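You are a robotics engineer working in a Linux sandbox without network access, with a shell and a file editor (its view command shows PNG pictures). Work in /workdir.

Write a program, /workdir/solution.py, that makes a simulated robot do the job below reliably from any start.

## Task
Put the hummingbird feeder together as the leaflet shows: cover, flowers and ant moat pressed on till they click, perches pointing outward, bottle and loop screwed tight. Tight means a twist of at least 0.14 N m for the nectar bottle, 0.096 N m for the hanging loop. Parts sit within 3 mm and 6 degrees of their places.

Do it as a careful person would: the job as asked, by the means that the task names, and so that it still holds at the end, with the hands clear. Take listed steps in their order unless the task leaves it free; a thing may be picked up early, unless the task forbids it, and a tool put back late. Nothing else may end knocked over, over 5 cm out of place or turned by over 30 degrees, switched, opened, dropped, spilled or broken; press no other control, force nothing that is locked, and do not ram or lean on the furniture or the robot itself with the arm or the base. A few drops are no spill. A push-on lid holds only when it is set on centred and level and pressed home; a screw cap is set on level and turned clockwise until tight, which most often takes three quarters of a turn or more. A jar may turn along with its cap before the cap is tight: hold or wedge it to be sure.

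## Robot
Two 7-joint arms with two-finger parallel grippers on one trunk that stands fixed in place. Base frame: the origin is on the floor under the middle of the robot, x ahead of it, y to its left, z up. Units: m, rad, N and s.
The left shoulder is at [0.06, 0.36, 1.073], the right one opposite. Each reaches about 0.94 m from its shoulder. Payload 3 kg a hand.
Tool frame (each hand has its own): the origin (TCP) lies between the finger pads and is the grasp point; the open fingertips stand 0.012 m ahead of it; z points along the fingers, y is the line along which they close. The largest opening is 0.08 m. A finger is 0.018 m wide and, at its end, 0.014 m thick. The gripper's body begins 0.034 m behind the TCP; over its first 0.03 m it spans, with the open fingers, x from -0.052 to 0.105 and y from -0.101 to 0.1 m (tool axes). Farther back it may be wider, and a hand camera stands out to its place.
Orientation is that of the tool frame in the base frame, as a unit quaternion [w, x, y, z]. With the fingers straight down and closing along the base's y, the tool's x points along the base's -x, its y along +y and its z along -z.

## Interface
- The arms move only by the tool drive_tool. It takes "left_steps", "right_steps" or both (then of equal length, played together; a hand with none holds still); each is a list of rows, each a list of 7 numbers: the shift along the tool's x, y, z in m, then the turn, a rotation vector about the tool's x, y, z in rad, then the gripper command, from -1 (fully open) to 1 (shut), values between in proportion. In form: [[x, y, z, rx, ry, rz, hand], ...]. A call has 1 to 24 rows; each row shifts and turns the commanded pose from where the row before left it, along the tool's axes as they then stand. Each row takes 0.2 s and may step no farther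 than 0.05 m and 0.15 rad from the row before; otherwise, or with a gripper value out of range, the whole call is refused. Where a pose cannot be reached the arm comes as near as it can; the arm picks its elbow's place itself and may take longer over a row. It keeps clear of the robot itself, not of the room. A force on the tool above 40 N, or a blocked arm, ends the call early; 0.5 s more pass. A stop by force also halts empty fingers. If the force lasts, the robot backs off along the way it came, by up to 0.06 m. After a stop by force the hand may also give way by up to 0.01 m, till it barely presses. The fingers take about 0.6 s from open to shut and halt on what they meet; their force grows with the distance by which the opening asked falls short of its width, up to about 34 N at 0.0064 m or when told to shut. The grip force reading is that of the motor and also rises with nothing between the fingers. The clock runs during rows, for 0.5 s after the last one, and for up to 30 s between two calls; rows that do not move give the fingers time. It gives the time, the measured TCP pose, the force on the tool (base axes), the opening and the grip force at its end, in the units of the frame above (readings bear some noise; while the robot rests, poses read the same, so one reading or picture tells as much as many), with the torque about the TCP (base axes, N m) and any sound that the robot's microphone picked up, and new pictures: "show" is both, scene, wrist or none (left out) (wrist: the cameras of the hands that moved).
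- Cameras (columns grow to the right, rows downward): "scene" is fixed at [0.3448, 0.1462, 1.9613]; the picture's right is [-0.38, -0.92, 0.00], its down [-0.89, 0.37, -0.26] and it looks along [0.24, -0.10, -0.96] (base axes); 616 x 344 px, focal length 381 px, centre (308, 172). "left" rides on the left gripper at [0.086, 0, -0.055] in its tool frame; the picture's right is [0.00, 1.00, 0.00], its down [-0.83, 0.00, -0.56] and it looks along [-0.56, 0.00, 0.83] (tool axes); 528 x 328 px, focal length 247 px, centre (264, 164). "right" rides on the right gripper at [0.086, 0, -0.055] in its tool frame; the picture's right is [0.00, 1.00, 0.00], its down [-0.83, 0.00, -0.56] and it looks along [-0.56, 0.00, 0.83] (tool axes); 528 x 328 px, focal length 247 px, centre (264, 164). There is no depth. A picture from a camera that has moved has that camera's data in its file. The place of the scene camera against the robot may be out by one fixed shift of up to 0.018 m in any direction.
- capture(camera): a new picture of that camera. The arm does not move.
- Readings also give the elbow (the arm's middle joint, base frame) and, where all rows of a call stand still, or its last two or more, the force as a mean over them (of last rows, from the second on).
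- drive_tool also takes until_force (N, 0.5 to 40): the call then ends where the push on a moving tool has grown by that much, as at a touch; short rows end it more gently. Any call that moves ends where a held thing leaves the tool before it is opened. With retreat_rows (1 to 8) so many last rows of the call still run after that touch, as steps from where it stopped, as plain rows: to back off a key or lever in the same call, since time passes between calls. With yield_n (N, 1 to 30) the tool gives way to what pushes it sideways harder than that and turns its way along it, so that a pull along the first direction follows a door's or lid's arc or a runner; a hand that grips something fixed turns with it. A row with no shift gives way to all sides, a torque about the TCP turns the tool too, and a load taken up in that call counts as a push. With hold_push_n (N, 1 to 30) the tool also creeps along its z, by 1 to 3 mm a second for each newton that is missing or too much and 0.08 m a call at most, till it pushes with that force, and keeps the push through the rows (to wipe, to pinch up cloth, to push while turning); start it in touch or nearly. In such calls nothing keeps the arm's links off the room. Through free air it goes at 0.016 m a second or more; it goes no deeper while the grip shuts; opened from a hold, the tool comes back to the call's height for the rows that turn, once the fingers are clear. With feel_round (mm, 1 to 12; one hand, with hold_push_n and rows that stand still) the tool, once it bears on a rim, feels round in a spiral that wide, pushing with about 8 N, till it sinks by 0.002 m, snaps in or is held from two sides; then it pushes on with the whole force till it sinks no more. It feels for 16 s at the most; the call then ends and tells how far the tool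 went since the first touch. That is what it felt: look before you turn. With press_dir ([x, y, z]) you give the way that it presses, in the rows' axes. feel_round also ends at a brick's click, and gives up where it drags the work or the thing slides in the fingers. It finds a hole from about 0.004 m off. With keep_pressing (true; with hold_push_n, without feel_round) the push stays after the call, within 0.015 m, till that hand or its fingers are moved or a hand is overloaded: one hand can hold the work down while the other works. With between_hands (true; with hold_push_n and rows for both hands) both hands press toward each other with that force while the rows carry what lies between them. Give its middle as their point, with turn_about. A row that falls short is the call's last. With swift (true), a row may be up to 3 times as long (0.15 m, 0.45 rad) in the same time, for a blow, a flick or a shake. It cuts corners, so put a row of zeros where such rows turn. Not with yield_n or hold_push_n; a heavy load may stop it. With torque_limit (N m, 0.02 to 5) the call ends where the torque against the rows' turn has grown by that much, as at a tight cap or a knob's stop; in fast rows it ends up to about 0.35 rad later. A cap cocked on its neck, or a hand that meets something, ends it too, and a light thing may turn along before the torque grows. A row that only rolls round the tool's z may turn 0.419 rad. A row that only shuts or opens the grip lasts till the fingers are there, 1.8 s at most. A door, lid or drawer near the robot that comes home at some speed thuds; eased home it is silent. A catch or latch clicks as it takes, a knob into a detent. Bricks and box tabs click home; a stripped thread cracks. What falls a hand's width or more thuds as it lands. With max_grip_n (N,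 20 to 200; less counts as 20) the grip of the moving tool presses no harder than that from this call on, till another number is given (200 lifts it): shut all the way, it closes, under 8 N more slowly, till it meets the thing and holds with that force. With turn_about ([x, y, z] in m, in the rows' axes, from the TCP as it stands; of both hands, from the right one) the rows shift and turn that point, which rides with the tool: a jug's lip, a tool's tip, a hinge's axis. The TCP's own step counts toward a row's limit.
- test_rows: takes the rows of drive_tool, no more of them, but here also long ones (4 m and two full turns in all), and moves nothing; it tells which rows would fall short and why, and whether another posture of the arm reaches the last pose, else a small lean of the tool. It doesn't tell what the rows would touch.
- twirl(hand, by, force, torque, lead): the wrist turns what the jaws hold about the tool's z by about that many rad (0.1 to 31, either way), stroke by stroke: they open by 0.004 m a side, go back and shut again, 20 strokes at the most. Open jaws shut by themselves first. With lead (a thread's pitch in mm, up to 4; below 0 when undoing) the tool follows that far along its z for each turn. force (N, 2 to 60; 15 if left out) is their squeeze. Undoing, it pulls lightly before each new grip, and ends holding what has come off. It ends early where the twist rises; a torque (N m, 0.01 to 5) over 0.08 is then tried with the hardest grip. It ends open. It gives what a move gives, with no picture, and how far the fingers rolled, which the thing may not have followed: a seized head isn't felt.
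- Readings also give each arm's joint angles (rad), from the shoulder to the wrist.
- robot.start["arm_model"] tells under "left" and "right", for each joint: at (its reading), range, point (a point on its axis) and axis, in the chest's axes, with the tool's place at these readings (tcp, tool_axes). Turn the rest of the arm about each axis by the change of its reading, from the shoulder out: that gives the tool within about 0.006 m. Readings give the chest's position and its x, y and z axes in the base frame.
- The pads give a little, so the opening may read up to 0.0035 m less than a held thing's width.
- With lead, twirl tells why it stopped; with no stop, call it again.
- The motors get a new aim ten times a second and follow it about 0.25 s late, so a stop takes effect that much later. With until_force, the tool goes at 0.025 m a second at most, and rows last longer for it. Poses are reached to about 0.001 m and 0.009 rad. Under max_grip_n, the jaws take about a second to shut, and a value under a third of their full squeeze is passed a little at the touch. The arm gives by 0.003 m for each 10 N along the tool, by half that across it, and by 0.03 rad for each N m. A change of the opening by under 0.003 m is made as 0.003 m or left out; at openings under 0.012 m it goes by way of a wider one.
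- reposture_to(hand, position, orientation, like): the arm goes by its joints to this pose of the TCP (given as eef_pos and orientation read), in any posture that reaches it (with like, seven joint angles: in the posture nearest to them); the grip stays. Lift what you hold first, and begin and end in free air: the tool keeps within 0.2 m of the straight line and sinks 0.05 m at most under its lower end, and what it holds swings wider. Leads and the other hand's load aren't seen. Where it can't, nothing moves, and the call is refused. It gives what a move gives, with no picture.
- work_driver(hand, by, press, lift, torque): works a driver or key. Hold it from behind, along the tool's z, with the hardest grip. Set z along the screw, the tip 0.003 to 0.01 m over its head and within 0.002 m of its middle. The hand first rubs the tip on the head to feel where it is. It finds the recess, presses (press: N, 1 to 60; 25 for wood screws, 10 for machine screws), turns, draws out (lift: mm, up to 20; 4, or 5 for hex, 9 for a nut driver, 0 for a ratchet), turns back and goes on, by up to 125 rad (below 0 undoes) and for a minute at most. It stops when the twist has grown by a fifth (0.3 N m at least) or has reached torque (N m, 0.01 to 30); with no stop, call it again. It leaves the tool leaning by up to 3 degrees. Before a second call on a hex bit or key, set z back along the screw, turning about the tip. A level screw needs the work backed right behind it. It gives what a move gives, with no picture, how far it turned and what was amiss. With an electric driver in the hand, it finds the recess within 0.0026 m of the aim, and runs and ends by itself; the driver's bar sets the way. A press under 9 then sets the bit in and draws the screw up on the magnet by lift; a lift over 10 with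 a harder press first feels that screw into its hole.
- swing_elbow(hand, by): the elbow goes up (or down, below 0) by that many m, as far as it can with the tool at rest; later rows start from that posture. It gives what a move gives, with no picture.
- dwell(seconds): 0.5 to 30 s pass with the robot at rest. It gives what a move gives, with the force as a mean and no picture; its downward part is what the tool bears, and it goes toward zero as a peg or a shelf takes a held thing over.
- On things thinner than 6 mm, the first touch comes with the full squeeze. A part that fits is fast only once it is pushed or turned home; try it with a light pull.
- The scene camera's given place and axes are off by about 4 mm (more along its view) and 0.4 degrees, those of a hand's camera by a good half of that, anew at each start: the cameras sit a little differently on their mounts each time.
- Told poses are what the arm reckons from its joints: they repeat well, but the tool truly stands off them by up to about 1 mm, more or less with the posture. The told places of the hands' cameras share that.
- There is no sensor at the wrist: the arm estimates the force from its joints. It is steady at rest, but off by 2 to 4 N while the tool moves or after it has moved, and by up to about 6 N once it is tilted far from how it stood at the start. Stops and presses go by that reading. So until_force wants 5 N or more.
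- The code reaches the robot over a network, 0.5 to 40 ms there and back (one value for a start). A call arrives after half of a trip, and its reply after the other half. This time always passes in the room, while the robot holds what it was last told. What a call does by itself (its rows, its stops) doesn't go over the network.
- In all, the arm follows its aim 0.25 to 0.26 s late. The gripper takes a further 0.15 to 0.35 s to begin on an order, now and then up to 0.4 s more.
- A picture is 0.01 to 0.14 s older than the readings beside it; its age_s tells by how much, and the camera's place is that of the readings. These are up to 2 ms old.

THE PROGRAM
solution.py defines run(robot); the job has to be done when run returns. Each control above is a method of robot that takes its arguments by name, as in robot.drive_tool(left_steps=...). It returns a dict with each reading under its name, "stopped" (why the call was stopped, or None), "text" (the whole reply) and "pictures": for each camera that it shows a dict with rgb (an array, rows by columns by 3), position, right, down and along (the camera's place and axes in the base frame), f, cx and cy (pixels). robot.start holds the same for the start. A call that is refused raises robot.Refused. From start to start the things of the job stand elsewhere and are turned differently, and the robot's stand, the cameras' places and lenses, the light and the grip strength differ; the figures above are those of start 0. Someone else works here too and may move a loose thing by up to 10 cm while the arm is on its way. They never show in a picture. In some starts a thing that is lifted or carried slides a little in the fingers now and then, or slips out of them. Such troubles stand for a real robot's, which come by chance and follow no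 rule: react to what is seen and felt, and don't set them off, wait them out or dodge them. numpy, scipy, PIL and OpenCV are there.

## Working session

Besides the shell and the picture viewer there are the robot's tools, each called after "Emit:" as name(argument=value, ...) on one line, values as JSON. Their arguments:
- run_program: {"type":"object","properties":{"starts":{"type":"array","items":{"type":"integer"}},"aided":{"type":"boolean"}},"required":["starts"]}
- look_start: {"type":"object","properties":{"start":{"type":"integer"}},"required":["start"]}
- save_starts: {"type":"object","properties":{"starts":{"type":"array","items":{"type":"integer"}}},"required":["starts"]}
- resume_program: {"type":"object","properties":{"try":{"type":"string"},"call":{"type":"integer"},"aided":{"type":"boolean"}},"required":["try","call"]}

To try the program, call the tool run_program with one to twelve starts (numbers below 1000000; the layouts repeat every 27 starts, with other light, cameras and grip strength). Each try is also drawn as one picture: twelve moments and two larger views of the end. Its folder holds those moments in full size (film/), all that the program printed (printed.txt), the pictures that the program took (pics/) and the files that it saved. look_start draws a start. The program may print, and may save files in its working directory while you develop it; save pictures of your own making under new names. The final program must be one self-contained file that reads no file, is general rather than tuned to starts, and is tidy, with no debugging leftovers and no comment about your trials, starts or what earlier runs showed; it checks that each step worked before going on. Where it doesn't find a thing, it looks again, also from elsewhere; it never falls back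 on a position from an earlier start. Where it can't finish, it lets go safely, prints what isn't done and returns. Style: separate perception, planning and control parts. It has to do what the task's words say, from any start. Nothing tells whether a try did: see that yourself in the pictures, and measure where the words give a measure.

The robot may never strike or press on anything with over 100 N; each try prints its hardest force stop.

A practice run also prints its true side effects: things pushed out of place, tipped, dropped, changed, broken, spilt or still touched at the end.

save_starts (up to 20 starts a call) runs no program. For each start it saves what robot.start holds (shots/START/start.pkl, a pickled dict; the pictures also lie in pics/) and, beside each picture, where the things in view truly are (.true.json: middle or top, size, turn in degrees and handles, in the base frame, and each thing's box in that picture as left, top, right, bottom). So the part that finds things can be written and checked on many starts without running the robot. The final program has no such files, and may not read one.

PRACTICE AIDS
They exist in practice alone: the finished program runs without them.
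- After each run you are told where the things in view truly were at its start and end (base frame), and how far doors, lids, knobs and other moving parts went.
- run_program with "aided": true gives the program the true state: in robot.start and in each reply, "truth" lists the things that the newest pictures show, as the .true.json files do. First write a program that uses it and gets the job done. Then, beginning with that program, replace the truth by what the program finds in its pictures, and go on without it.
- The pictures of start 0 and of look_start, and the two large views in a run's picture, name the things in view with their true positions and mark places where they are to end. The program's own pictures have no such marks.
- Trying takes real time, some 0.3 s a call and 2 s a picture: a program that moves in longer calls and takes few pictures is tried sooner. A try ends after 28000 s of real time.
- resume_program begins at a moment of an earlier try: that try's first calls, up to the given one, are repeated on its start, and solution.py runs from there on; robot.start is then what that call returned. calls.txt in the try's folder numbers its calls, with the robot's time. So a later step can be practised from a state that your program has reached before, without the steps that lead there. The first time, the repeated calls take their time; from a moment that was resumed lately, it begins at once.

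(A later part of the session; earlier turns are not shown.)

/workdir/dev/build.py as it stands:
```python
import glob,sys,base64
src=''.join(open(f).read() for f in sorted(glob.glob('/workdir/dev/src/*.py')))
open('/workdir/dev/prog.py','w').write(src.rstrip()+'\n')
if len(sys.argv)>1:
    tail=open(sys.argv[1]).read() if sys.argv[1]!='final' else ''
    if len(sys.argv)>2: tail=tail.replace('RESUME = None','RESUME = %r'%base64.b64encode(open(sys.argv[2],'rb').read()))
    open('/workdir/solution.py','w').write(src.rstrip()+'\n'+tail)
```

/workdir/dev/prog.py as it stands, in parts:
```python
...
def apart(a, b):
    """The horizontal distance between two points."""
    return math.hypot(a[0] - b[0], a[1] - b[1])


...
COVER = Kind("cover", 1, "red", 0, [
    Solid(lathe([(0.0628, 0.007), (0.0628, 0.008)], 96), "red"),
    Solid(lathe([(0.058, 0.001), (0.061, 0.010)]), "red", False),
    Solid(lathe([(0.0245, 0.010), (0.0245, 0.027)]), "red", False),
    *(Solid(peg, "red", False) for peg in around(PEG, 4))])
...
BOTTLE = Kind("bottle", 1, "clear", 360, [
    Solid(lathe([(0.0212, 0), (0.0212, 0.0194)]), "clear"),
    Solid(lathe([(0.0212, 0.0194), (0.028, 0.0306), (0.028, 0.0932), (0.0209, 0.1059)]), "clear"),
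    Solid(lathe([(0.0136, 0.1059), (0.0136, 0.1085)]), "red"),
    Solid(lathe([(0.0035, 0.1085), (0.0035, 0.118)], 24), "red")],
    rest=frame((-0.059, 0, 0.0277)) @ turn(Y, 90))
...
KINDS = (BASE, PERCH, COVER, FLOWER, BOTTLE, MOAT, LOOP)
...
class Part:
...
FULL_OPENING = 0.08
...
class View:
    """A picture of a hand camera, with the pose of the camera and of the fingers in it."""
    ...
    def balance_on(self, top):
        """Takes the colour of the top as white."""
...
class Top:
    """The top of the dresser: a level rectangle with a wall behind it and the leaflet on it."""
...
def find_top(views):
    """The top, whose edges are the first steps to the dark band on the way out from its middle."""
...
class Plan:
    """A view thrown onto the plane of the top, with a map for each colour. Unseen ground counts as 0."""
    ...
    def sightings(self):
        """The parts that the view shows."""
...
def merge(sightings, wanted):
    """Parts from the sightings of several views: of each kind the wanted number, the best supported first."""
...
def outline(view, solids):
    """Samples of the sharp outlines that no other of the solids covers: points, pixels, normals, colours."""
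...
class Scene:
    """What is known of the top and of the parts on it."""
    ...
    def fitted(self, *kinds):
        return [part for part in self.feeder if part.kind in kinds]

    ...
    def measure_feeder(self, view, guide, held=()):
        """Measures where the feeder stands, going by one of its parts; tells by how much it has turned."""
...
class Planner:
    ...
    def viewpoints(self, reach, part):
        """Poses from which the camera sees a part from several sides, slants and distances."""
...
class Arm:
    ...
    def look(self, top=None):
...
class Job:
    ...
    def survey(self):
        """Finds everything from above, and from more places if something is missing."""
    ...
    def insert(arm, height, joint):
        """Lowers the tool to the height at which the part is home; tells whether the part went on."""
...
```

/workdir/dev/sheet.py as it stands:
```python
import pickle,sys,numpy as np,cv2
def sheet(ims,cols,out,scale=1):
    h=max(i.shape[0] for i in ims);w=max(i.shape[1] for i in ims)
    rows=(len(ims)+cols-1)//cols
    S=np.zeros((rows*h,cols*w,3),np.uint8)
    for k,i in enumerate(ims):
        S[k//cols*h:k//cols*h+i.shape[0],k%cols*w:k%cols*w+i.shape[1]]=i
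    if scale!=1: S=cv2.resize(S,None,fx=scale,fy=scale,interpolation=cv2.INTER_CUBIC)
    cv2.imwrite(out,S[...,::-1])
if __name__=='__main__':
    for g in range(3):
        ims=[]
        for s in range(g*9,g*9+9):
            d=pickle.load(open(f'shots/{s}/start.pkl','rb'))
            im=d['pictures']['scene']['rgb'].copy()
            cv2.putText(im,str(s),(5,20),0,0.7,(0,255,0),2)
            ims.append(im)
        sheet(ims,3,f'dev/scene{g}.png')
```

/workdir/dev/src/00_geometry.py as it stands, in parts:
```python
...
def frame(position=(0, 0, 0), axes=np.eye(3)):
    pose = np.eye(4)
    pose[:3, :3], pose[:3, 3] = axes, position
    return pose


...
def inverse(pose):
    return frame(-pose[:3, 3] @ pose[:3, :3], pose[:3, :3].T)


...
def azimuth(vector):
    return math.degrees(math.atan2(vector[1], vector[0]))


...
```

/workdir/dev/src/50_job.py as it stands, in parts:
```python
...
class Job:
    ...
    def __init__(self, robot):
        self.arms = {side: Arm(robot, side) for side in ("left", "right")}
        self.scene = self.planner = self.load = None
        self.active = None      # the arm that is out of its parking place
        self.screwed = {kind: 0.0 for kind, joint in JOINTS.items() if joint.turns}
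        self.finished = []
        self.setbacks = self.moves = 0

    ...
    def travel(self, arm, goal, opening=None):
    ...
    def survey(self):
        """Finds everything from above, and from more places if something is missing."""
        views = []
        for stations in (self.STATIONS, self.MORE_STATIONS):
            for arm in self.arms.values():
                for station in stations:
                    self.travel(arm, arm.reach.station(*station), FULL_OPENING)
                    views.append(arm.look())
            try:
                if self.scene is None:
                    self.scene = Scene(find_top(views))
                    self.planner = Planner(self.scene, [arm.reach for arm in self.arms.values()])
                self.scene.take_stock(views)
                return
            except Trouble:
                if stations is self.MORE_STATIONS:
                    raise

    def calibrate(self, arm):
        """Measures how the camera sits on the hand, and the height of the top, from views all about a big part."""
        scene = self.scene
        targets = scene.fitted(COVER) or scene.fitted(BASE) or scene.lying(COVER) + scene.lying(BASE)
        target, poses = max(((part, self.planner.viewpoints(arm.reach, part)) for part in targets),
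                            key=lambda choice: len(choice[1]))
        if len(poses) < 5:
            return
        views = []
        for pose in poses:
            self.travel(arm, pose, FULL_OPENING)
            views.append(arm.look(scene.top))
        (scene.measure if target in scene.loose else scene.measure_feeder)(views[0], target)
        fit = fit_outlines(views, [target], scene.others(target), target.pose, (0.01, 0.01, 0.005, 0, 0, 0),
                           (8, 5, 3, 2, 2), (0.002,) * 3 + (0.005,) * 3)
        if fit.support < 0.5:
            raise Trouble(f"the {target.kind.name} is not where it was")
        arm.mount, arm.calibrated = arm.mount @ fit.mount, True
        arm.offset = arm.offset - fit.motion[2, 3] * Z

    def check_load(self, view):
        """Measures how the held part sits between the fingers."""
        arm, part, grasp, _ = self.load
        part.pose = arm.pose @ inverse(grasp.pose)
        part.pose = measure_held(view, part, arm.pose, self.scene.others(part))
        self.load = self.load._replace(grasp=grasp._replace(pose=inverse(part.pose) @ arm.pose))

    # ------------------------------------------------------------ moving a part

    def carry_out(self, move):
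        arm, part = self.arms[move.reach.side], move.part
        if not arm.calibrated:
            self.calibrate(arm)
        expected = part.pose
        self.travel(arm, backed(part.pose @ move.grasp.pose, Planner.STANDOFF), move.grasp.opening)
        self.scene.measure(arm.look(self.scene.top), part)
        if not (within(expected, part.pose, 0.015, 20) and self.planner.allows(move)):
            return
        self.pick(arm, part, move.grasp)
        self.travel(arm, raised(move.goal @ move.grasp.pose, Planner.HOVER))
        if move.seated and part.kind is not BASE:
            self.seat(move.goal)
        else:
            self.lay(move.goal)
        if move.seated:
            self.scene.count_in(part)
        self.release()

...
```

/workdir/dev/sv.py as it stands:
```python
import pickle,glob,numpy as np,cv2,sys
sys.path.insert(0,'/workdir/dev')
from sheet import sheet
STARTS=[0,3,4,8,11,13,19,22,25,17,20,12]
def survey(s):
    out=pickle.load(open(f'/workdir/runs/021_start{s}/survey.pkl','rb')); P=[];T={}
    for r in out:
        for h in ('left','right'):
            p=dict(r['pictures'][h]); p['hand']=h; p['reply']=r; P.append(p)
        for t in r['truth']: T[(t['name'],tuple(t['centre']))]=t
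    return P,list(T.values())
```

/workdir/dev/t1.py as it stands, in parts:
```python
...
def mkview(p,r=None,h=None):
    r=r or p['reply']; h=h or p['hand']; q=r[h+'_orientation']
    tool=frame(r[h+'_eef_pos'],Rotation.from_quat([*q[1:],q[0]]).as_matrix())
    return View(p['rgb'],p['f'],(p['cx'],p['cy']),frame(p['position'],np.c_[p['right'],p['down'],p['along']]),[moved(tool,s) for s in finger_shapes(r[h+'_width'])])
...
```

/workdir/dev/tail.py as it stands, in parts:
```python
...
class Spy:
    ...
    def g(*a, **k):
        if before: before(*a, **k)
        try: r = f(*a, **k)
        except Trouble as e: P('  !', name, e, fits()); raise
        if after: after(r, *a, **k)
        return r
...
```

```bash
cd /workdir; head -n 95 runs/024_start0/printed.txt | cut -c1-150; ls runs/024_start0 | tail -30 | tr '\n' ' '
```

```text
[17]  stock top 0.884 bas[ 0.68 -0.23] per[0.6  0.11] per[0.71 0.22] per[0.6  0.33] per[0.61 0.39] cov[ 0.63 -0.03] flo[0.65 0.22] flo[0.66 0.31] flo[
[17] MOVE right cover lay cost 0.0 [ 0.634 -0.028] -> [ 0.804 -0.326] pitch 0 t33
[33]  measure err [-0.4 -2.4  0. ] yaw 0.6 tilt 0/0 0.55/254
[33]  calib right True [ 0.7 -1.   1.9] [ 3.8  1.5 -0.3] top 0.8843 0.96/1817
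[36]  measure err [-0.1 -1.   0. ] yaw -0.2 tilt 0/0 1.00/300
[52] MOVE right base seat cost 0.0 [ 0.676 -0.233] -> [ 0.655 -0.086] pitch 0 t108
[54]  measure err [-1.  -0.1 -1.1] yaw 0.5 tilt 0/0 0.80/340
[71] MOVE left perch seat cost 0.6 [0.715 0.216] -> [ 0.655 -0.012] pitch 0 t146
[84]  feeder base turn -3.2 [ 0.6549 -0.0865  0.884 ] err [-2.1  0.5 -1.1] yaw 0.6 tilt 0/0 0.89/364
[84]  calib left True [-0.8  1.   0.8] [ 2.1 -2.   0.2] top 0.8849 0.91/1992
[87]  measure err [-0.9 -0.2 -0.7] yaw 0.4 tilt 0/0 0.98/174
[96]  held [ 0.6 -0.4 -0.1] [ 0.  -0.1 -0. ] w 0.0138 err [-0.9  0.4 -0.8] yaw -0.0 tilt 0/0 0.97/198
[96]  feeder base turn 0.1 [ 0.6564 -0.0872  0.884 ] err [-0.6 -0.2 -1.1] yaw 0.7 tilt 0/0 0.87/228
[101]   press 6 12.0 False
[102]   press 9 12.0 False
[104]  held [ 0.1 -0.   0.1] [-0. -0.  0.] w 0.0138 err [-0.6  1.1 -1.3] yaw -0.4 tilt 0/0 0.97/199
[104]  feeder base turn -0.1 [ 0.6563 -0.0871  0.884 ] err [-0.7 -0.1 -1.1] yaw 0.6 tilt 0/0 0.89/234
[109]   press 6 12.1 False
[110]   press 9 12.1 False
[112]  held [-0.3 -0.2 -0.3] [-0. -0. -0.] w 0.0138 err [-0.9  0.2 -1. ] yaw 0.1 tilt 0/0 0.93/198
[112]  feeder base turn 0.0 [ 0.6562 -0.0876  0.884 ] err [-0.8 -0.6 -1.1] yaw 0.6 tilt 0/0 0.88/230
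[117]   press 6 12.1 False
[118]   press 9 12.1 False
[120]  held [ 0.5 -0.2  0.3] [ 0.  0. -0.] w 0.0138 err [-0.7  1.1 -1. ] yaw -0.3 tilt 0/0 0.96/199
[120]  feeder base turn -0.0 [ 0.6561 -0.087   0.884 ] err [-0.9 -0.  -1.1] yaw 0.6 tilt 0/0 0.85/235
[125]   press 6 12.0 False
[126]   press 9 12.0 False
[128]  held [-0.   0.2 -0.1] [-0. -0.  0.] w 0.0138 err [-1.1  0.5 -1. ] yaw -0.4 tilt 0/0 0.94/198
[128]  feeder base turn 0.1 [ 0.6563 -0.0867  0.884 ] err [-0.7  0.3 -1.1] yaw 0.7 tilt 0/0 0.86/234
[133]   press 6 12.1 False
[134]   press 9 12.1 False
[136]  held [-0.2  0.1 -0.3] [-0.  -0.1  0. ] w 0.0138 err [-1.1  0.8 -1.5] yaw -0.4 tilt 0/0 0.96/198
[136]  feeder base turn -0.1 [ 0.6564 -0.0877  0.884 ] err [-0.6 -0.7 -1.1] yaw 0.6 tilt 0/0 0.86/233
[141]   press 6 12.3 False
[142]   press 9 12.3 False
[144]  held [0.4 0.1 0.3] [-0.  0.  0.] w 0.0138 err [-0.3  0.6 -1.5] yaw 0.1 tilt 0/0 0.97/199
[144]  feeder base turn 0.1 [ 0.6565 -0.0869  0.884 ] err [-0.5  0.1 -1.1] yaw 0.7 tilt 0/0 0.83/236
[149]   press 6 12.1 False
[150]   press 9 12.0 False
[152]  held [-0.1 -0.4  0.2] [ 0.   0.1 -0.1] w 0.0138 err [-0.9  0.5 -1.1] yaw -0.3 tilt 1/1 0.91/200
[152]  feeder base turn -0.1 [ 0.6564 -0.0868  0.884 ] err [-0.6  0.2 -1.1] yaw 0.6 tilt 0/0 0.88/233
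[157]   press 6 11.7 False
[158]   press 9 11.7 False
[160]  held [-0.3  0.1 -0.3] [-0.  -0.1  0. ] w 0.0138 err [-0.8  0.6 -0.9] yaw -0.3 tilt 0/0 0.89/198
[160]  feeder base turn 0.0 [ 0.6562 -0.0873  0.884 ] err [-0.8 -0.3 -1.1] yaw 0.6 tilt 0/0 0.91/234
[165]   press 6 12.0 False
[166]   press 9 12.0 False
[168]  held [ 0.3 -0.1  0.5] [ 0.   0.1 -0.1] w 0.0138 err [-0.3  0.9 -1.2] yaw -0.2 tilt 0/0 0.96/200
[168]  feeder base turn -0.0 [ 0.6563 -0.0865  0.884 ] err [-0.7  0.5 -1.1] yaw 0.6 tilt 0/0 0.85/237
[173]   press 6 11.5 False
[174]   press 9 11.5 False
[175]   ! carry_out the perch does not go on 
[175]   ! advance the perch does not go on 
Setback: the perch does not go on. Looking again.
[198]  stock top 0.884 per[0.6  0.11] per[0.71 0.21] per[0.6  0.33] per[0.61 0.39] cov[ 0.8  -0.32] flo[0.65 0.22] flo[0.66 0.31] flo[0.71 0.4 ] flo[ 
[198] MOVE left perch seat cost 0.6 [0.715 0.214] -> [ 0.661 -0.014] pitch 0 t415
[201]  measure err [-0.7  0.3 -0.7] yaw 0.7 tilt 0/0 0.99/175
[210]  held [ 0.2 -0.4 -0.5] [ 0.  -0.3 -0.1] w 0.0138 err [-0.2  0.5 -1.3] yaw 0.4 tilt 0/0 0.96/195
[210]  feeder base turn 0.1 [ 0.6563 -0.087   0.884 ] err [-0.7 -0.  -1.1] yaw 0.6 tilt 0/0 0.83/237
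[215]   press 6 0.4 False
[216]   press 9 0.3 False
[219] MOVE left perch seat cost 0.7 [0.605 0.114] -> [ 0.583 -0.083] pitch 0 t467
[221]  measure err [-0.8  0.2 -0.7] yaw -0.2 tilt 0/0 0.97/143
[230]  held [-0.4  0.  -0.1] [-0.   0.1  0. ] w 0.0138 err [ 0.2  0.1 -1. ] yaw 0.4 tilt 0/0 0.50/38
[230]  feeder base turn -0.3 [ 0.6562 -0.0864  0.884 ] err [-0.8  0.6 -1.1] yaw 0.3 tilt 0/0 0.89/190
[235]   press 6 0.2 False
[236]   press 9 0.1 False
[239] MOVE left perch seat cost 1.7 [0.605 0.388] -> [ 0.651 -0.16 ] pitch 0 t510
[243]  measure err [-1.5  0.1 -0.7] yaw 0.6 tilt 0/0 0.91/144
[252]  held [-0.5 -0.  -0.1] [ 0.   0.1 -0. ] w 0.0138 err [-0.1  0.6 -1.3] yaw 0.1 tilt 1/0 1.00/36
[252]  feeder base turn -0.1 [ 0.6551 -0.0862  0.884 ] err [-0.9  0.8 -1.1] yaw 0.2 tilt 0/0 0.89/188
[256]   press 6 0.3 False
[257]   press 9 0.3 False
[260] MOVE left perch seat cost 1.8 [0.597 0.333] -> [ 0.729 -0.091] pitch 10 t563
[262]  measure err [-1.1 -0.  -0.7] yaw 0.1 tilt 0/0 0.85/137
[272]  held [-0.2  0.  -0.1] [ 0. -0. -0.] w 0.0138 err [-1.1  1.3 -0.7] yaw 0.7 tilt 1/0 1.00/38
[272]  feeder base turn 0.4 [ 0.6549 -0.0874  0.884 ] err [-1.1  0.6 -1.1] yaw 0.7 tilt 0/0 0.92/107
[276]   press 6 10.9 False
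[277]   press 9 0.1 False
[278]   press 9 0.1 False
[281] MOVE right cover seat cost 0.0 [ 0.803 -0.324] -> [ 0.655 -0.087] pitch 0 t619
[285]  measure err [ 0.  -0.9  0. ] yaw -0.6 tilt 0/0 1.00/299
[285] MOVE right cover seat cost 0.0 [ 0.804 -0.325] -> [ 0.655 -0.087] pitch 0 t630
[287]  measure err [-0.1 -1.   0. ] yaw 0.3 tilt 0/0 1.00/299
[296]  held [-0.3 -0.4 -0.8] [-0.1  0.   0. ] w 0.0489 err [-0.4 -0.3 -0. ] yaw -0.0 tilt 0/0 0.92/108
[296]  feeder base turn -0.6 [ 0.6556 -0.0876  0.884 ] err [-0.4 -0.6 -1.1] yaw 0.0 tilt 0/0 0.46/99
[301]   press 6 -1.3 False
[302]   press 14 0.4 False
[303]    text ['heard: snap']
[303]   press 22 -0.5 True
[306] MOVE left flower seat cost 0.7 [0.651 0.22 ] -> [ 0.658 -0.042] pitch 0 t681
[309]  measure err [ 0.1 -0.1 -0.8] yaw 0.7 tilt 0/0 1.00/91
[318]  held [ 0.7 -0.5 -0.4] [0. 0. 0.] w 0.0255 err [-0.2  1.6 -0.8] yaw 1.0 tilt 0/0 0.83/103
[318]  feeder cover turn 0.5 [ 0.6571 -0.0861  0.906 ] err [-0.9  0.9  0. ] yaw 1.0 tilt 0/0 0.79/115
[323]   press 6 -0.2 False
d0437_feeder.pkl d0443_feeder.pkl d0451_feeder.pkl d0456_feeder.pkl d0464_feeder.pkl d0470_feeder.pkl d0478_feeder.pkl d0501_stock.pkl d0503_feeder.pkl film film.png pics printed.txt s0017.pkl s0052.pkl s0071.pkl s0198.pkl s0219.pkl s0239.pkl s0260.pkl s0281.pkl s0285.pkl s0306.pkl s0327.pkl s0347.pkl s0371.pkl s0391.pkl s0414.pkl s0501.pkl solution.py 
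```

```bash
cd /workdir/dev; cat > ld.py <<'E'
import sys,glob,pickle,time; sys.path.insert(0,'/workdir/dev')
from prog import *
from sheet import sheet
K={k.name:k for k in KINDS}
def load(f):
    objs,truth=pickle.load(open(f,'rb')); out=[]; scene=None
    for o in objs:
        if isinstance(o,tuple) and o[0]=='scene':
            scene=Scene(Top(*o[1])); scene.loose=[Part(K[n],p) for n,p in o[2]]; scene.feeder=[Part(K[n],p) for n,p in o[3]]; scene.site=o[4]; o=scene
        elif isinstance(o,tuple) and o[0]=='view':
            v=View(cv2.imdecode(o[7],1),o[2],o[3]+0.5,o[4],o[5]); v.white=o[6]; o=v
        elif isinstance(o,tuple) and o[0]=='part':
            o=next(p for p in scene.loose+scene.feeder if p.kind.name==o[1] and np.allclose(p.pose,o[2]))
        out.append(o)
    return out,truth
def overlay(v,parts,scale=2):
    im=cv2.resize(v.rgb,None,fx=scale,fy=scale,interpolation=cv2.INTER_CUBIC); im=(255*(im/255.)**0.75).astype(np.uint8)
    for p in parts:
        solids=p.solids()
        for col in {s.colour for s in solids if s.sharp}:
            try: _,px,_=outline(v,[s for s in solids if s.colour==col])
            except Exception: continue
            for q in (px*scale+(scale-1)/2).round().astype(int)[::2]:
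                if 0<=q[0]<im.shape[1] and 0<=q[1]<im.shape[0]: im[q[1],q[0]]=(0,255,255)
    return im
if __name__=='__main__':
    run=sys.argv[1]; ims=[]; scale=2 if len(sys.argv)<5 else 1
    for n in sys.argv[2:]:
        for f in sorted(glob.glob(f'/workdir/runs/{run}/d{int(n):04d}_*.pkl'))[-1:]:
            o,t=load(f); ims+=[overlay(v,o[0].feeder+o[0].loose,scale) for v in o if isinstance(v,View)]
    sheet(ims,1 if scale==2 and len(ims)<3 else 2,'/workdir/dev/a.png',1 if len(ims)<7 else 0.5 if scale==2 else 1)
E
OMP_NUM_THREADS=1 python ld.py 024_start0 470 478 503 405 296 230; sed -n 95,125p ../runs/024_start0/printed.txt | cut -c1-130
```

```text
[323]   press 6 -0.2 False
[324]    text ['heard: snap']
[324]   press 14 -0.2 True
[327] MOVE right flower seat cost 1.0 [ 0.821 -0.098] -> [ 0.611 -0.084] pitch 10 t728
[330]  measure err [ 0.5  1.3 -0.8] yaw 1.3 tilt 0/0 0.98/86
[339]  held [ 0.3 -0.  -0.3] [-0.  -0.2  0. ] w 0.024 err [-0.9  0.4 -0.5] yaw 4.3 tilt 0/0 0.94/101
[339]  feeder cover turn 0.4 [ 0.6573 -0.0882  0.906 ] err [ 0.3 -0.2  0. ] yaw 1.4 tilt 0/0 0.82/272
[344]   press 6 5.1 False
[345]    text ['heard: snap']
[345]   press 9 -1.1 True
[347] MOVE left flower seat cost 1.1 [0.709 0.4  ] -> [ 0.703 -0.09 ] pitch 10 t775
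[351]  measure err [ 0.1  0.4 -0.8] yaw 0.1 tilt 0/0 0.97/87
[361]  held [ 1.  -0.1 -0.6] [ 0.  -0.1  0. ] w 0.0258 err [-0.5  0.6  0. ] yaw 0.0 tilt 0/0 0.88/99
[361]  feeder cover turn -0.1 [ 0.6583 -0.0877  0.906 ] err [0.3 1.3 0. ] yaw 1.3 tilt 0/0 0.77/222
[366]   press 6 5.3 False
[367]   press 9 -0.1 False
[368]    text ['heard: snap']
[368]   press 14 0.2 True
[371] MOVE left flower seat cost 1.2 [0.664 0.308] -> [ 0.657 -0.134] pitch 10 t824
[373]  measure err [-0.1 -0.1 -0.8] yaw 0.2 tilt 0/0 0.85/88
[382]  held [ 0.2  0.  -0. ] [ 0.  -0.1 -0. ] w 0.0255 err [ 0.1  0.7 -1.6] yaw -0.1 tilt 0/0 0.97/103
[382]  feeder cover turn -0.4 [ 0.6557 -0.0871  0.906 ] err [-1.3  0.9  0. ] yaw -0.0 tilt 0/0 0.57/407
[387]   press 6 -0.9 False
[388]    text ['heard: snap']
[388]   press 14 -0.8 True
[391] MOVE right bottle seat cost 1.9 [ 0.898 -0.269] -> [ 0.656 -0.087] pitch 18 t858
[395]  measure err [ 0.4 -1.9 -1.3] yaw -0.3 tilt 90/90 0.65/352
[405]  held [ 0.4 -0.2 -1.4] [-0.   0.1 -0.1] w 0.0549 err [ 0.5 -0.2 -1.3] yaw 2.3 tilt 0/0 0.95/235
[405]  feeder cover turn -0.0 [ 0.6557 -0.0871  0.906 ] err [-1.3 -1.1  0. ] yaw -0.0 tilt 0/0 0.00/0
[410]   press 6 -0.5 False
[411]   press 9 -0.7 False
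```

View /workdir/dev/a.png

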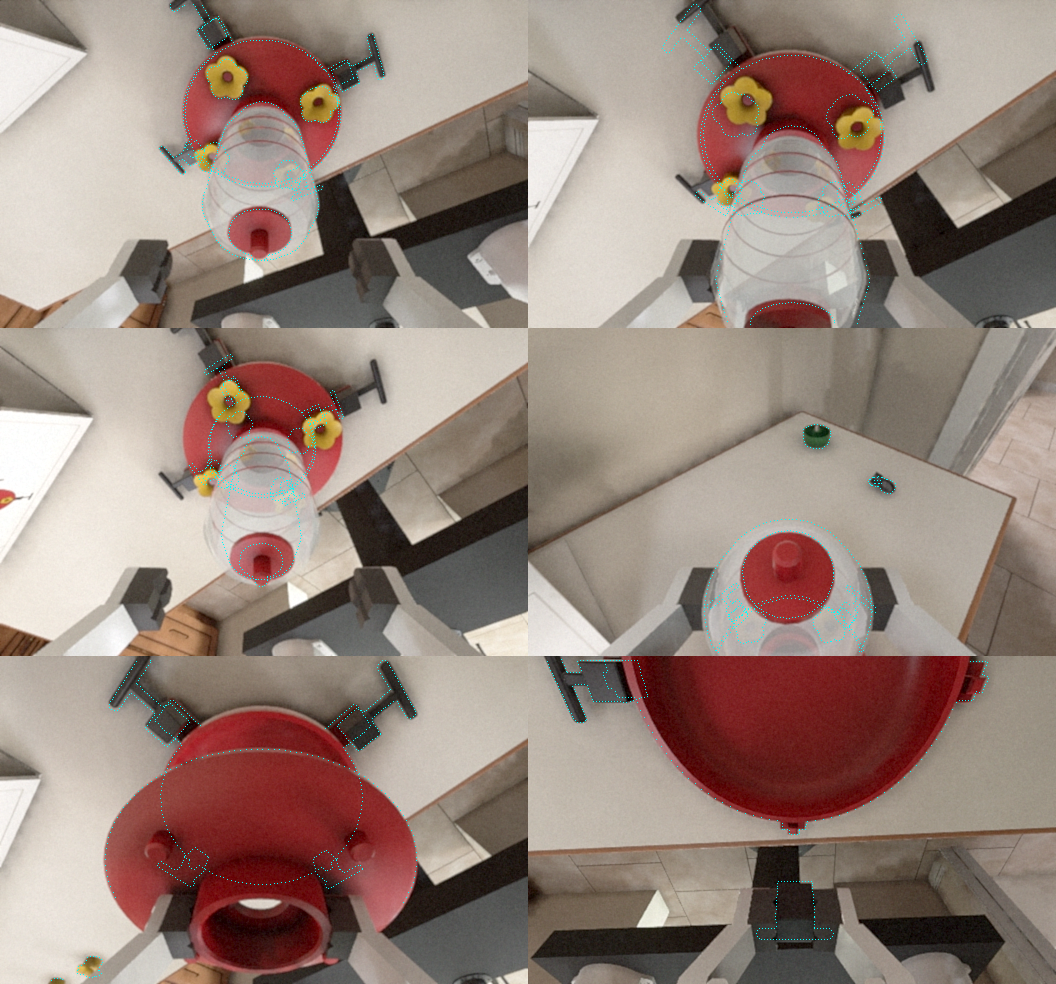

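```bash
cd /workdir/dev; python - <<'E'
p='src/00_geometry.py'; s=open(p).read()
s=s.replace("    return frame(-pose[:3, 3] @ pose[:3, :3], pose[:3, :3].T)","    return np.linalg.inv(pose)")
open(p,'w').write(s)
p='src/50_job.py'; s=open(p).read()
s=s.replace('''        if not arm.calibrated:
            self.calibrate(arm)
        expected''','''        if not arm.calibrated and self.calibrate(arm):
            return
        if move.seated and part.kind is BOTTLE and self.witness is not arm:     # once held, it hides the feeder
            self.look_at_feeder(arm)
            return
        expected''')
s=s.replace('''        if len(poses) < 5:
            return
''','''        if len(poses) < 5:
            return False
''').replace('''        arm.offset = arm.offset - fit.motion[2, 3] * Z
''','''        arm.offset = arm.offset - fit.motion[2, 3] * Z
        return True

    def look_at_feeder(self, arm):
        cover = self.scene.fitted(COVER)[0]
        for pose in self.planner.viewpoints(arm.reach, cover)[:1]:
            self.travel(arm, pose, FULL_OPENING)
            self.scene.measure_feeder(arm.look(self.scene.top), cover)
        self.witness = arm
''')
s=s.replace('''        self.screwed = {''','''        self.witness = None     # the arm that has just measured the feeder
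        self.screwed = {''').replace('''        views = []
        for stations in''','''        views, self.witness = [], None
        for stations in''')
open(p,'w').write(s)
E
python build.py tail.py ../runs/024_start0/s0414.pkl; OMP_NUM_THREADS=1 python - <<'E'
from ld import *
(sc,v,g),t=load('/workdir/runs/024_start0/d0478_feeder.pkl'); print(np.linalg.det(g.pose), g.pose[2,3])
(s0,_,_),_=load('/workdir/runs/024_start0/d0424_feeder.pkl')
print(s0.measure_feeder(v,s0.feeder[0]),[x['yaw'] for x in t if 'base' in x['name']],azimuth(s0.feeder[0].pose[:3,0]))
E
```

```text
0.964487711925961 0.8840000000000003
-13.509609343240374 [-16.0] 162.75324053912942
```

Emit:
resume_program(try="024_start0", call=414, aided=true)

```text
start 0: the program ran to its end; ended at 963 s after 215 calls; force stops 0; side effects: none; picture: runs/025_start0/film.png
truly, at the start (base frame, m): feeder base middle [0.675, -0.231, 0.898], turned -169.0 degrees; feeder perch middle [0.603, 0.113, 0.893], turned -64.0 degrees; feeder perch middle [0.714, 0.215, 0.893], turned -162.0 degrees; feeder perch middle [0.598, 0.333, 0.893], turned -11.0 degrees; feeder perch middle [0.608, 0.389, 0.893], turned 5.0 degrees; feeder cover middle [0.635, -0.03, 0.898], turned 94.0 degrees; feeder flower middle [0.821, -0.099, 0.892], turned 127.0 degrees; feeder flower middle [0.652, 0.221, 0.892], turned -151.0 degrees; feeder flower middle [0.71, 0.4, 0.892], turned 16.0 degrees; feeder flower middle [0.666, 0.309, 0.892], turned 73.0 degrees; nectar bottle middle [0.894, -0.263, 0.913], turned -78.0 degrees; ant moat middle [0.874, -0.394, 0.902], turned 114.0 degrees; hanging loop middle [0.717, -0.363, 0.893], turned -82.0 degrees; feeder leaflet middle [0.87, 0.21, 1.018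], turned -90.0 degrees; gift tag drawer middle [0.708, -0.243, 0.754], slid to 0.0 (shut 0.0, open 0.28)
truly, at the end (base frame, m): feeder base middle [0.661, -0.089, 0.898], turned -26.0 degrees; feeder perch middle [0.584, -0.053, 0.899], turned 156.0 degrees; feeder perch middle [0.697, -0.012, 0.899], turned 65.0 degrees; feeder perch middle [0.738, -0.125, 0.899], turned -24.0 degrees; feeder perch middle [0.625, -0.166, 0.899], turned -114.0 degrees; feeder cover middle [0.661, -0.089, 0.92], turned -115.0 degrees; feeder flower middle [0.619, -0.069, 0.923], turned -118.0 degrees; feeder flower middle [0.681, -0.047, 0.923], turned 100.0 degrees; feeder flower middle [0.703, -0.109, 0.923], turned 173.0 degrees; feeder flower middle [0.641, -0.131, 0.923], turned 101.0 degrees; nectar bottle middle [0.661, -0.089, 0.976], turned 122.0 degrees; ant moat middle [0.661, -0.089, 1.042], turned 43.0 degrees; hanging loop middle [0.661, -0.089, 1.071], turned 176.0 degrees
truly, parts that move: gift tag drawer slides from 0 (shut) to 280 (open) mm: 0 at the start, 0 to 0 on the way, 0 at the end; ribbon drawer slides from 0 (shut) to 280 (open) mm: 0 at the start, 0 to 0 on the way, 0 at the end; streamer drawer slides from 0 (shut) to 280 (open) mm: 0 at the start, 0 to 0 on the way, 0 at the end; balloon drawer slides from 0 (shut) to 280 (open) mm: 0 at the start, 0 to 0 on the way, 0 at the end
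.717 -0.362] -> [ 0.659 -0.086] pitch 20 t988
[506]  measure err [-1.9  0.5 -1.1] yaw -0.1 tilt 106/106 0.71/134 0.18/196
[506] MOVE right loop seat cost 0.4 [ 0.72  -0.362] -> [ 0.659 -0.086] pitch 20 t999
[509]  measure err [ 0.7 -0.4 -1.1] yaw 0.4 tilt 106/106 0.86/199 0.33/115
[519]  held [-0.6 -1.  -0.7] [ 0.1 -0.4  0. ] w 0.0276 err [-0.7 -0.5 -1.3] yaw 0.4 tilt 0/1 0.76/220
[519]  feeder moat turn -0.0 [ 0.6599 -0.086   1.0236] err [-1.1 -0.  -0.9] yaw 0.2 tilt 0/0 0.93/44
[524]   press 6 6.5 False
[525]   press 9 6.4 False
[527]  held [ 0.8  0.1 -0.1] [ 0.  -0.6  0. ] w 0.0276 err [-1.2 -0.2 -1.2] yaw 0.1 tilt 1/2 0.73/226
[527]  feeder moat turn -0.0 [ 0.6602 -0.0859  1.0236] err [-0.8  0.1 -0.9] yaw 0.2 tilt 0/0 0.95/41
[530]   press 6 1.3 False
[531]   press 9 1.2 False
[536]  feeder base turn 0.0 [ 0.6604 -0.0864  0.8841] err [-0.6 -0.4 -1.1] yaw -1.0 tilt 0/0 0.87/326
[543]   screw 180 z 1.0797 F 15.9
[544]  feeder base turn 0.0 [ 0.6606 -0.0869  0.8841] err [-0.4 -0.9 -1.1] yaw -0.9 tilt 0/0 0.83/351
[550]  feeder base turn -0.3 [ 0.6605 -0.0872  0.8841] err [-0.5 -1.2 -1.1] yaw -1.2 tilt 0/0 0.86/332
[557]   screw 180 z 1.0794 F 16.2
[558]  feeder base turn 0.4 [ 0.6603 -0.0872  0.8841] err [-0.7 -0.2 -1.1] yaw -0.8 tilt 0/0 0.82/351
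[564]  feeder base turn -0.4 [ 0.6602 -0.0874  0.8841] err [-0.8 -0.4 -1.1] yaw -1.2 tilt 0/0 0.89/327
[571]   screw 180 z 1.0792 F 15.8
[572]  feeder base turn 0.4 [ 0.6603 -0.0878  0.8841] err [-0.7 -0.8 -1.1] yaw -0.8 tilt 0/0 0.81/357
[578]  feeder base turn -0.4 [ 0.6604 -0.0881  0.8841] err [-0.6 -0.1 -1.1] yaw -1.2 tilt 0/0 0.85/332
[585]   screw 180 z 1.0791 F 15.5
[586]  feeder base turn 0.2 [ 0.6604 -0.088   0.8841] err [-0.6 -1.  -1.1] yaw -1.0 tilt 0/0 0.82/341
[592]  feeder base turn -0.3 [ 0.6607 -0.0882  0.8841] err [-0.3 -1.2 -1.1] yaw -1.3 tilt 0/0 0.88/331
[596]   screw 180 z 1.0785 F 15.9
[597]  feeder base turn 0.2 [ 0.6605 -0.088   0.8841] err [-0.5 -0.  -1.1] yaw -0.1 tilt 0/0 0.82/355
[603]  feeder base turn -0.3 [ 0.6602 -0.0885  0.8841] err [ 0.2 -0.5 -1.1] yaw -0.4 tilt 0/0 0.88/328
[610]   screw 180 z 1.0785 F 15.1
[611]  feeder base turn 0.2 [ 0.66   -0.0883  0.8841] err [ 0.  -0.3 -1.1] yaw -0.1 tilt 0/0 0.83/353
[616]  feeder base turn -0.3 [ 0.66   -0.0886  0.8841] err [-0.  -0.6 -1.1] yaw -0.4 tilt 0/0 0.86/330
[623]   screw 15 z 1.0785 F 15.5
[624]  feeder base turn -8.0 [ 0.6607 -0.0892  0.884 ] err [-0.3 -1.2 -1.1] yaw -1.5 tilt 0/0 0.81/372
[629] DONE setbacks 0 moves 6 t1303
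```

```bash
cd /workdir; head -n 42 runs/025_start0/printed.txt | cut -c1-140; nproc
```

```text
[416]  feeder base turn -0.2 [ 0.6562 -0.0867  0.884 ] err [-0.8 -0.7 -1.1] yaw -0.7 tilt 0/0 0.75/379
[423]   screw 180 z 1.0127 F 20.7
[424]  feeder base turn -0.0 [ 0.6564 -0.0868  0.884 ] err [-0.6 -0.8 -1.1] yaw -0.7 tilt 0/0 0.73/420
[429]  feeder base turn 0.1 [ 0.6565 -0.0866  0.884 ] err [-0.5 -0.6 -1.1] yaw -0.7 tilt 0/0 0.74/384
[436]   screw 180 z 1.0100 F 22.5
[437]  feeder base turn -0.4 [ 0.6571 -0.0863  0.884 ] err [-0.9 -0.3 -1.1] yaw -0.1 tilt 0/0 0.71/414
[443]  feeder base turn -0.5 [ 0.6574 -0.0859  0.884 ] err [-0.6 -0.9 -1.1] yaw -0.6 tilt 0/0 0.74/382
[450]   screw 180 z 1.0086 F 22.8
[451]  feeder base turn 0.0 [ 0.6576 -0.0861  0.884 ] err [-0.4 -1.1 -1.1] yaw -0.5 tilt 0/0 0.71/416
[456]  feeder base turn 0.2 [ 0.6577 -0.0858  0.884 ] err [-0.3 -0.8 -1.1] yaw -0.3 tilt 0/0 0.73/377
[463]   screw 180 z 1.0056 F 22.1
[464]  feeder base turn -0.3 [ 0.6573 -0.0861  0.884 ] err [-0.7 -0.1 -1.1] yaw 0.5 tilt 0/0 0.71/445
[470]  feeder base turn -0.4 [ 0.658  -0.0861  0.884 ] err [-0.  -0.1 -1.1] yaw 0.0 tilt 0/0 0.70/395
[477]   screw 15 z 1.0061 F 21.0
[478]  feeder base turn -13.1 [ 0.6596 -0.0864  0.884 ] err [-0.4 -0.4 -1.1] yaw -1.0 tilt 0/0 0.71/421
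[481] MOVE right moat seat cost 0.6 [ 0.874 -0.397] -> [ 0.66  -0.086] pitch 10 t934
[484]  measure err [ 1.2 -1.  -0.5] yaw -0.1 tilt 0/0 0.66/172
[493]  held [ 1.1 -0.3 -1. ] [ 0.  -0.2 -0. ] w 0.0504 err [ 0.2 -0.2 -0.4] yaw -0.3 tilt 0/0 0.78/184
[493]  feeder bottle turn -0.0 [ 0.6594 -0.0863  0.916 ] err [-0.6 -0.3 -1. ] yaw 1.2 tilt 0/0 0.63/268
[498]   press 6 1.1 False
[499]   press 14 2.0 False
[500]    text ['heard: snap']
[500]   press 22 0.8 True
[503] MOVE right loop seat cost 0.0 [ 0.717 -0.362] -> [ 0.659 -0.086] pitch 20 t988
[506]  measure err [-1.9  0.5 -1.1] yaw -0.1 tilt 106/106 0.71/134 0.18/196
[506] MOVE right loop seat cost 0.4 [ 0.72  -0.362] -> [ 0.659 -0.086] pitch 20 t999
[509]  measure err [ 0.7 -0.4 -1.1] yaw 0.4 tilt 106/106 0.86/199 0.33/115
[519]  held [-0.6 -1.  -0.7] [ 0.1 -0.4  0. ] w 0.0276 err [-0.7 -0.5 -1.3] yaw 0.4 tilt 0/1 0.76/220
[519]  feeder moat turn -0.0 [ 0.6599 -0.086   1.0236] err [-1.1 -0.  -0.9] yaw 0.2 tilt 0/0 0.93/44
[524]   press 6 6.5 False
[525]   press 9 6.4 False
[527]  held [ 0.8  0.1 -0.1] [ 0.  -0.6  0. ] w 0.0276 err [-1.2 -0.2 -1.2] yaw 0.1 tilt 1/2 0.73/226
[527]  feeder moat turn -0.0 [ 0.6602 -0.0859  1.0236] err [-0.8  0.1 -0.9] yaw 0.2 tilt 0/0 0.95/41
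[530]   press 6 1.3 False
[531]   press 9 1.2 False
[536]  feeder base turn 0.0 [ 0.6604 -0.0864  0.8841] err [-0.6 -0.4 -1.1] yaw -1.0 tilt 0/0 0.87/326
[543]   screw 180 z 1.0797 F 15.9
[544]  feeder base turn 0.0 [ 0.6606 -0.0869  0.8841] err [-0.4 -0.9 -1.1] yaw -0.9 tilt 0/0 0.83/351
[550]  feeder base turn -0.3 [ 0.6605 -0.0872  0.8841] err [-0.5 -1.2 -1.1] yaw -1.2 tilt 0/0 0.86/332
[557]   screw 180 z 1.0794 F 16.2
[558]  feeder base turn 0.4 [ 0.6603 -0.0872  0.8841] err [-0.7 -0.2 -1.1] yaw -0.8 tilt 0/0 0.82/351
[564]  feeder base turn -0.4 [ 0.6602 -0.0874  0.8841] err [-0.8 -0.4 -1.1] yaw -1.2 tilt 0/0 0.89/327
2
```

View /workdir/runs/025_start0/film.png

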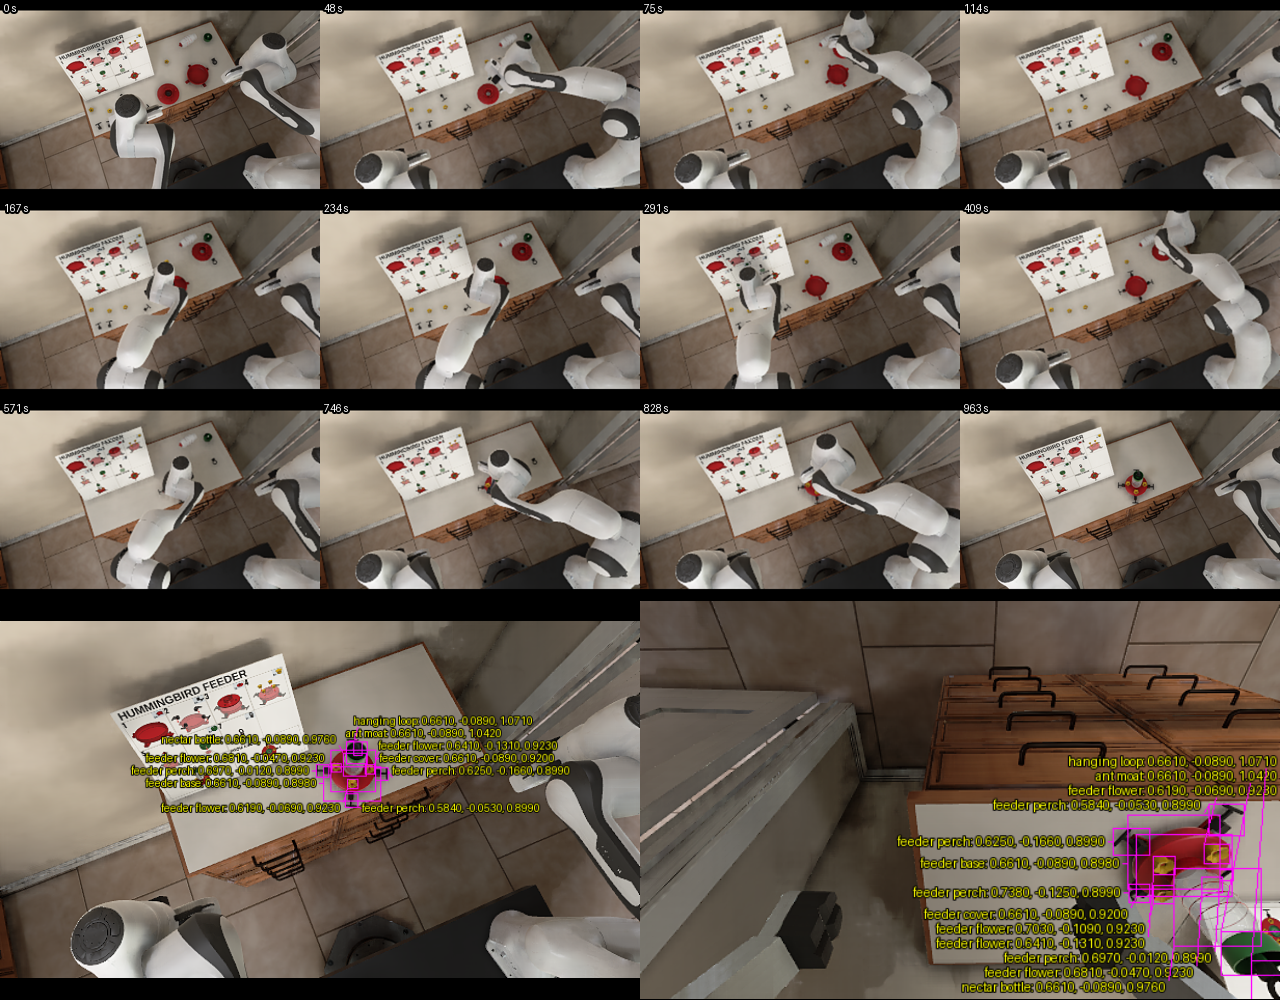

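```bash
cd /workdir/dev; cat > t8.py <<'E'
from t1 import *
import prog
for s in STARTS:
    P,T=survey(s); V=[mkview(p) for p in P]; top=find_top(V); S=[]
    for v in V: v.balance_on(top); S+=Plan(v,top).sightings()
    parts=merge(S,{k:k.count+1 for k in KINDS}); out=[]
    for k in KINDS:
        w=[sum(x.weight for x in S if x.kind.colour==k.colour and apart(Part(x.kind,x.pose).middle,p.middle)<max(0.02,0.7*k.radius)) for p in parts if p.kind is k]
        out.append('%s %.1f|%s'%(k.name[:3],min(w[:k.count]),'%.1f'%w[-1] if len(w)>k.count else '-'))
    L=np.array([t for t in T if 'leaflet' in t['name']][0]['centre'])
    print(s,' '.join(out),'leaf',((top.leaflet[:2,1]-L[1])*1e3).round(),flush=True)
E
OMP_NUM_THREADS=1 python t8.py
```

```text
0 bas 7.0|- per 3.6|- cov 6.9|- flo 3.1|- bot 9.9|0.1 moa 3.2|- loo 4.1|- leaf [-214.  214.]
3 bas 6.1|- per 3.4|- cov 7.2|- flo 4.6|- bot 4.6|0.1 moa 4.7|- loo 4.1|- leaf [-220.  207.]
4 bas 5.7|- per 2.4|- cov 7.8|- flo 4.1|- bot 6.1|0.3 moa 7.6|- loo 5.6|- leaf [-215.  213.]
8 bas 7.5|- per 1.7|- cov 5.6|- flo 2.4|- bot 4.7|0.6 moa 4.0|- loo 2.8|- leaf [-215.  213.]
11 bas 6.6|- per 4.3|- cov 8.6|- flo 3.3|- bot 6.6|0.1 moa 2.6|- loo 5.9|- leaf [-216.  212.]
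13 bas 5.4|- per 3.7|- cov 6.9|- flo 2.9|- bot 9.8|0.3 moa 4.7|- loo 3.4|- leaf [ 216. -212.]
19 bas 3.4|- per 3.2|- cov 5.9|- flo 2.5|- bot 6.8|- moa 4.1|- loo 6.4|- leaf [-217.  211.]
22 bas 5.9|- per 2.2|- cov 7.0|- flo 2.4|- bot 10.7|- moa 4.7|- loo 4.4|- leaf [ 215. -213.]
25 bas 6.6|- per 3.3|- cov 7.3|- flo 4.0|- bot 6.6|- moa 7.6|- loo 5.0|- leaf [-217.  211.]
17 bas 5.0|- per 2.5|- cov 8.1|- flo 2.6|- bot 8.2|- moa 4.3|- loo 2.2|- leaf [ 214. -214.]
20 bas 4.2|- per 4.2|- cov 6.9|- flo 4.2|- bot 5.0|0.1 moa 3.4|- loo 4.5|- leaf [-217.  211.]
12 bas 6.3|- per 4.0|- cov 3.8|- flo 2.5|- bot 8.9|- moa 5.2|- loo 2.6|- leaf [ 211. -217.]
```

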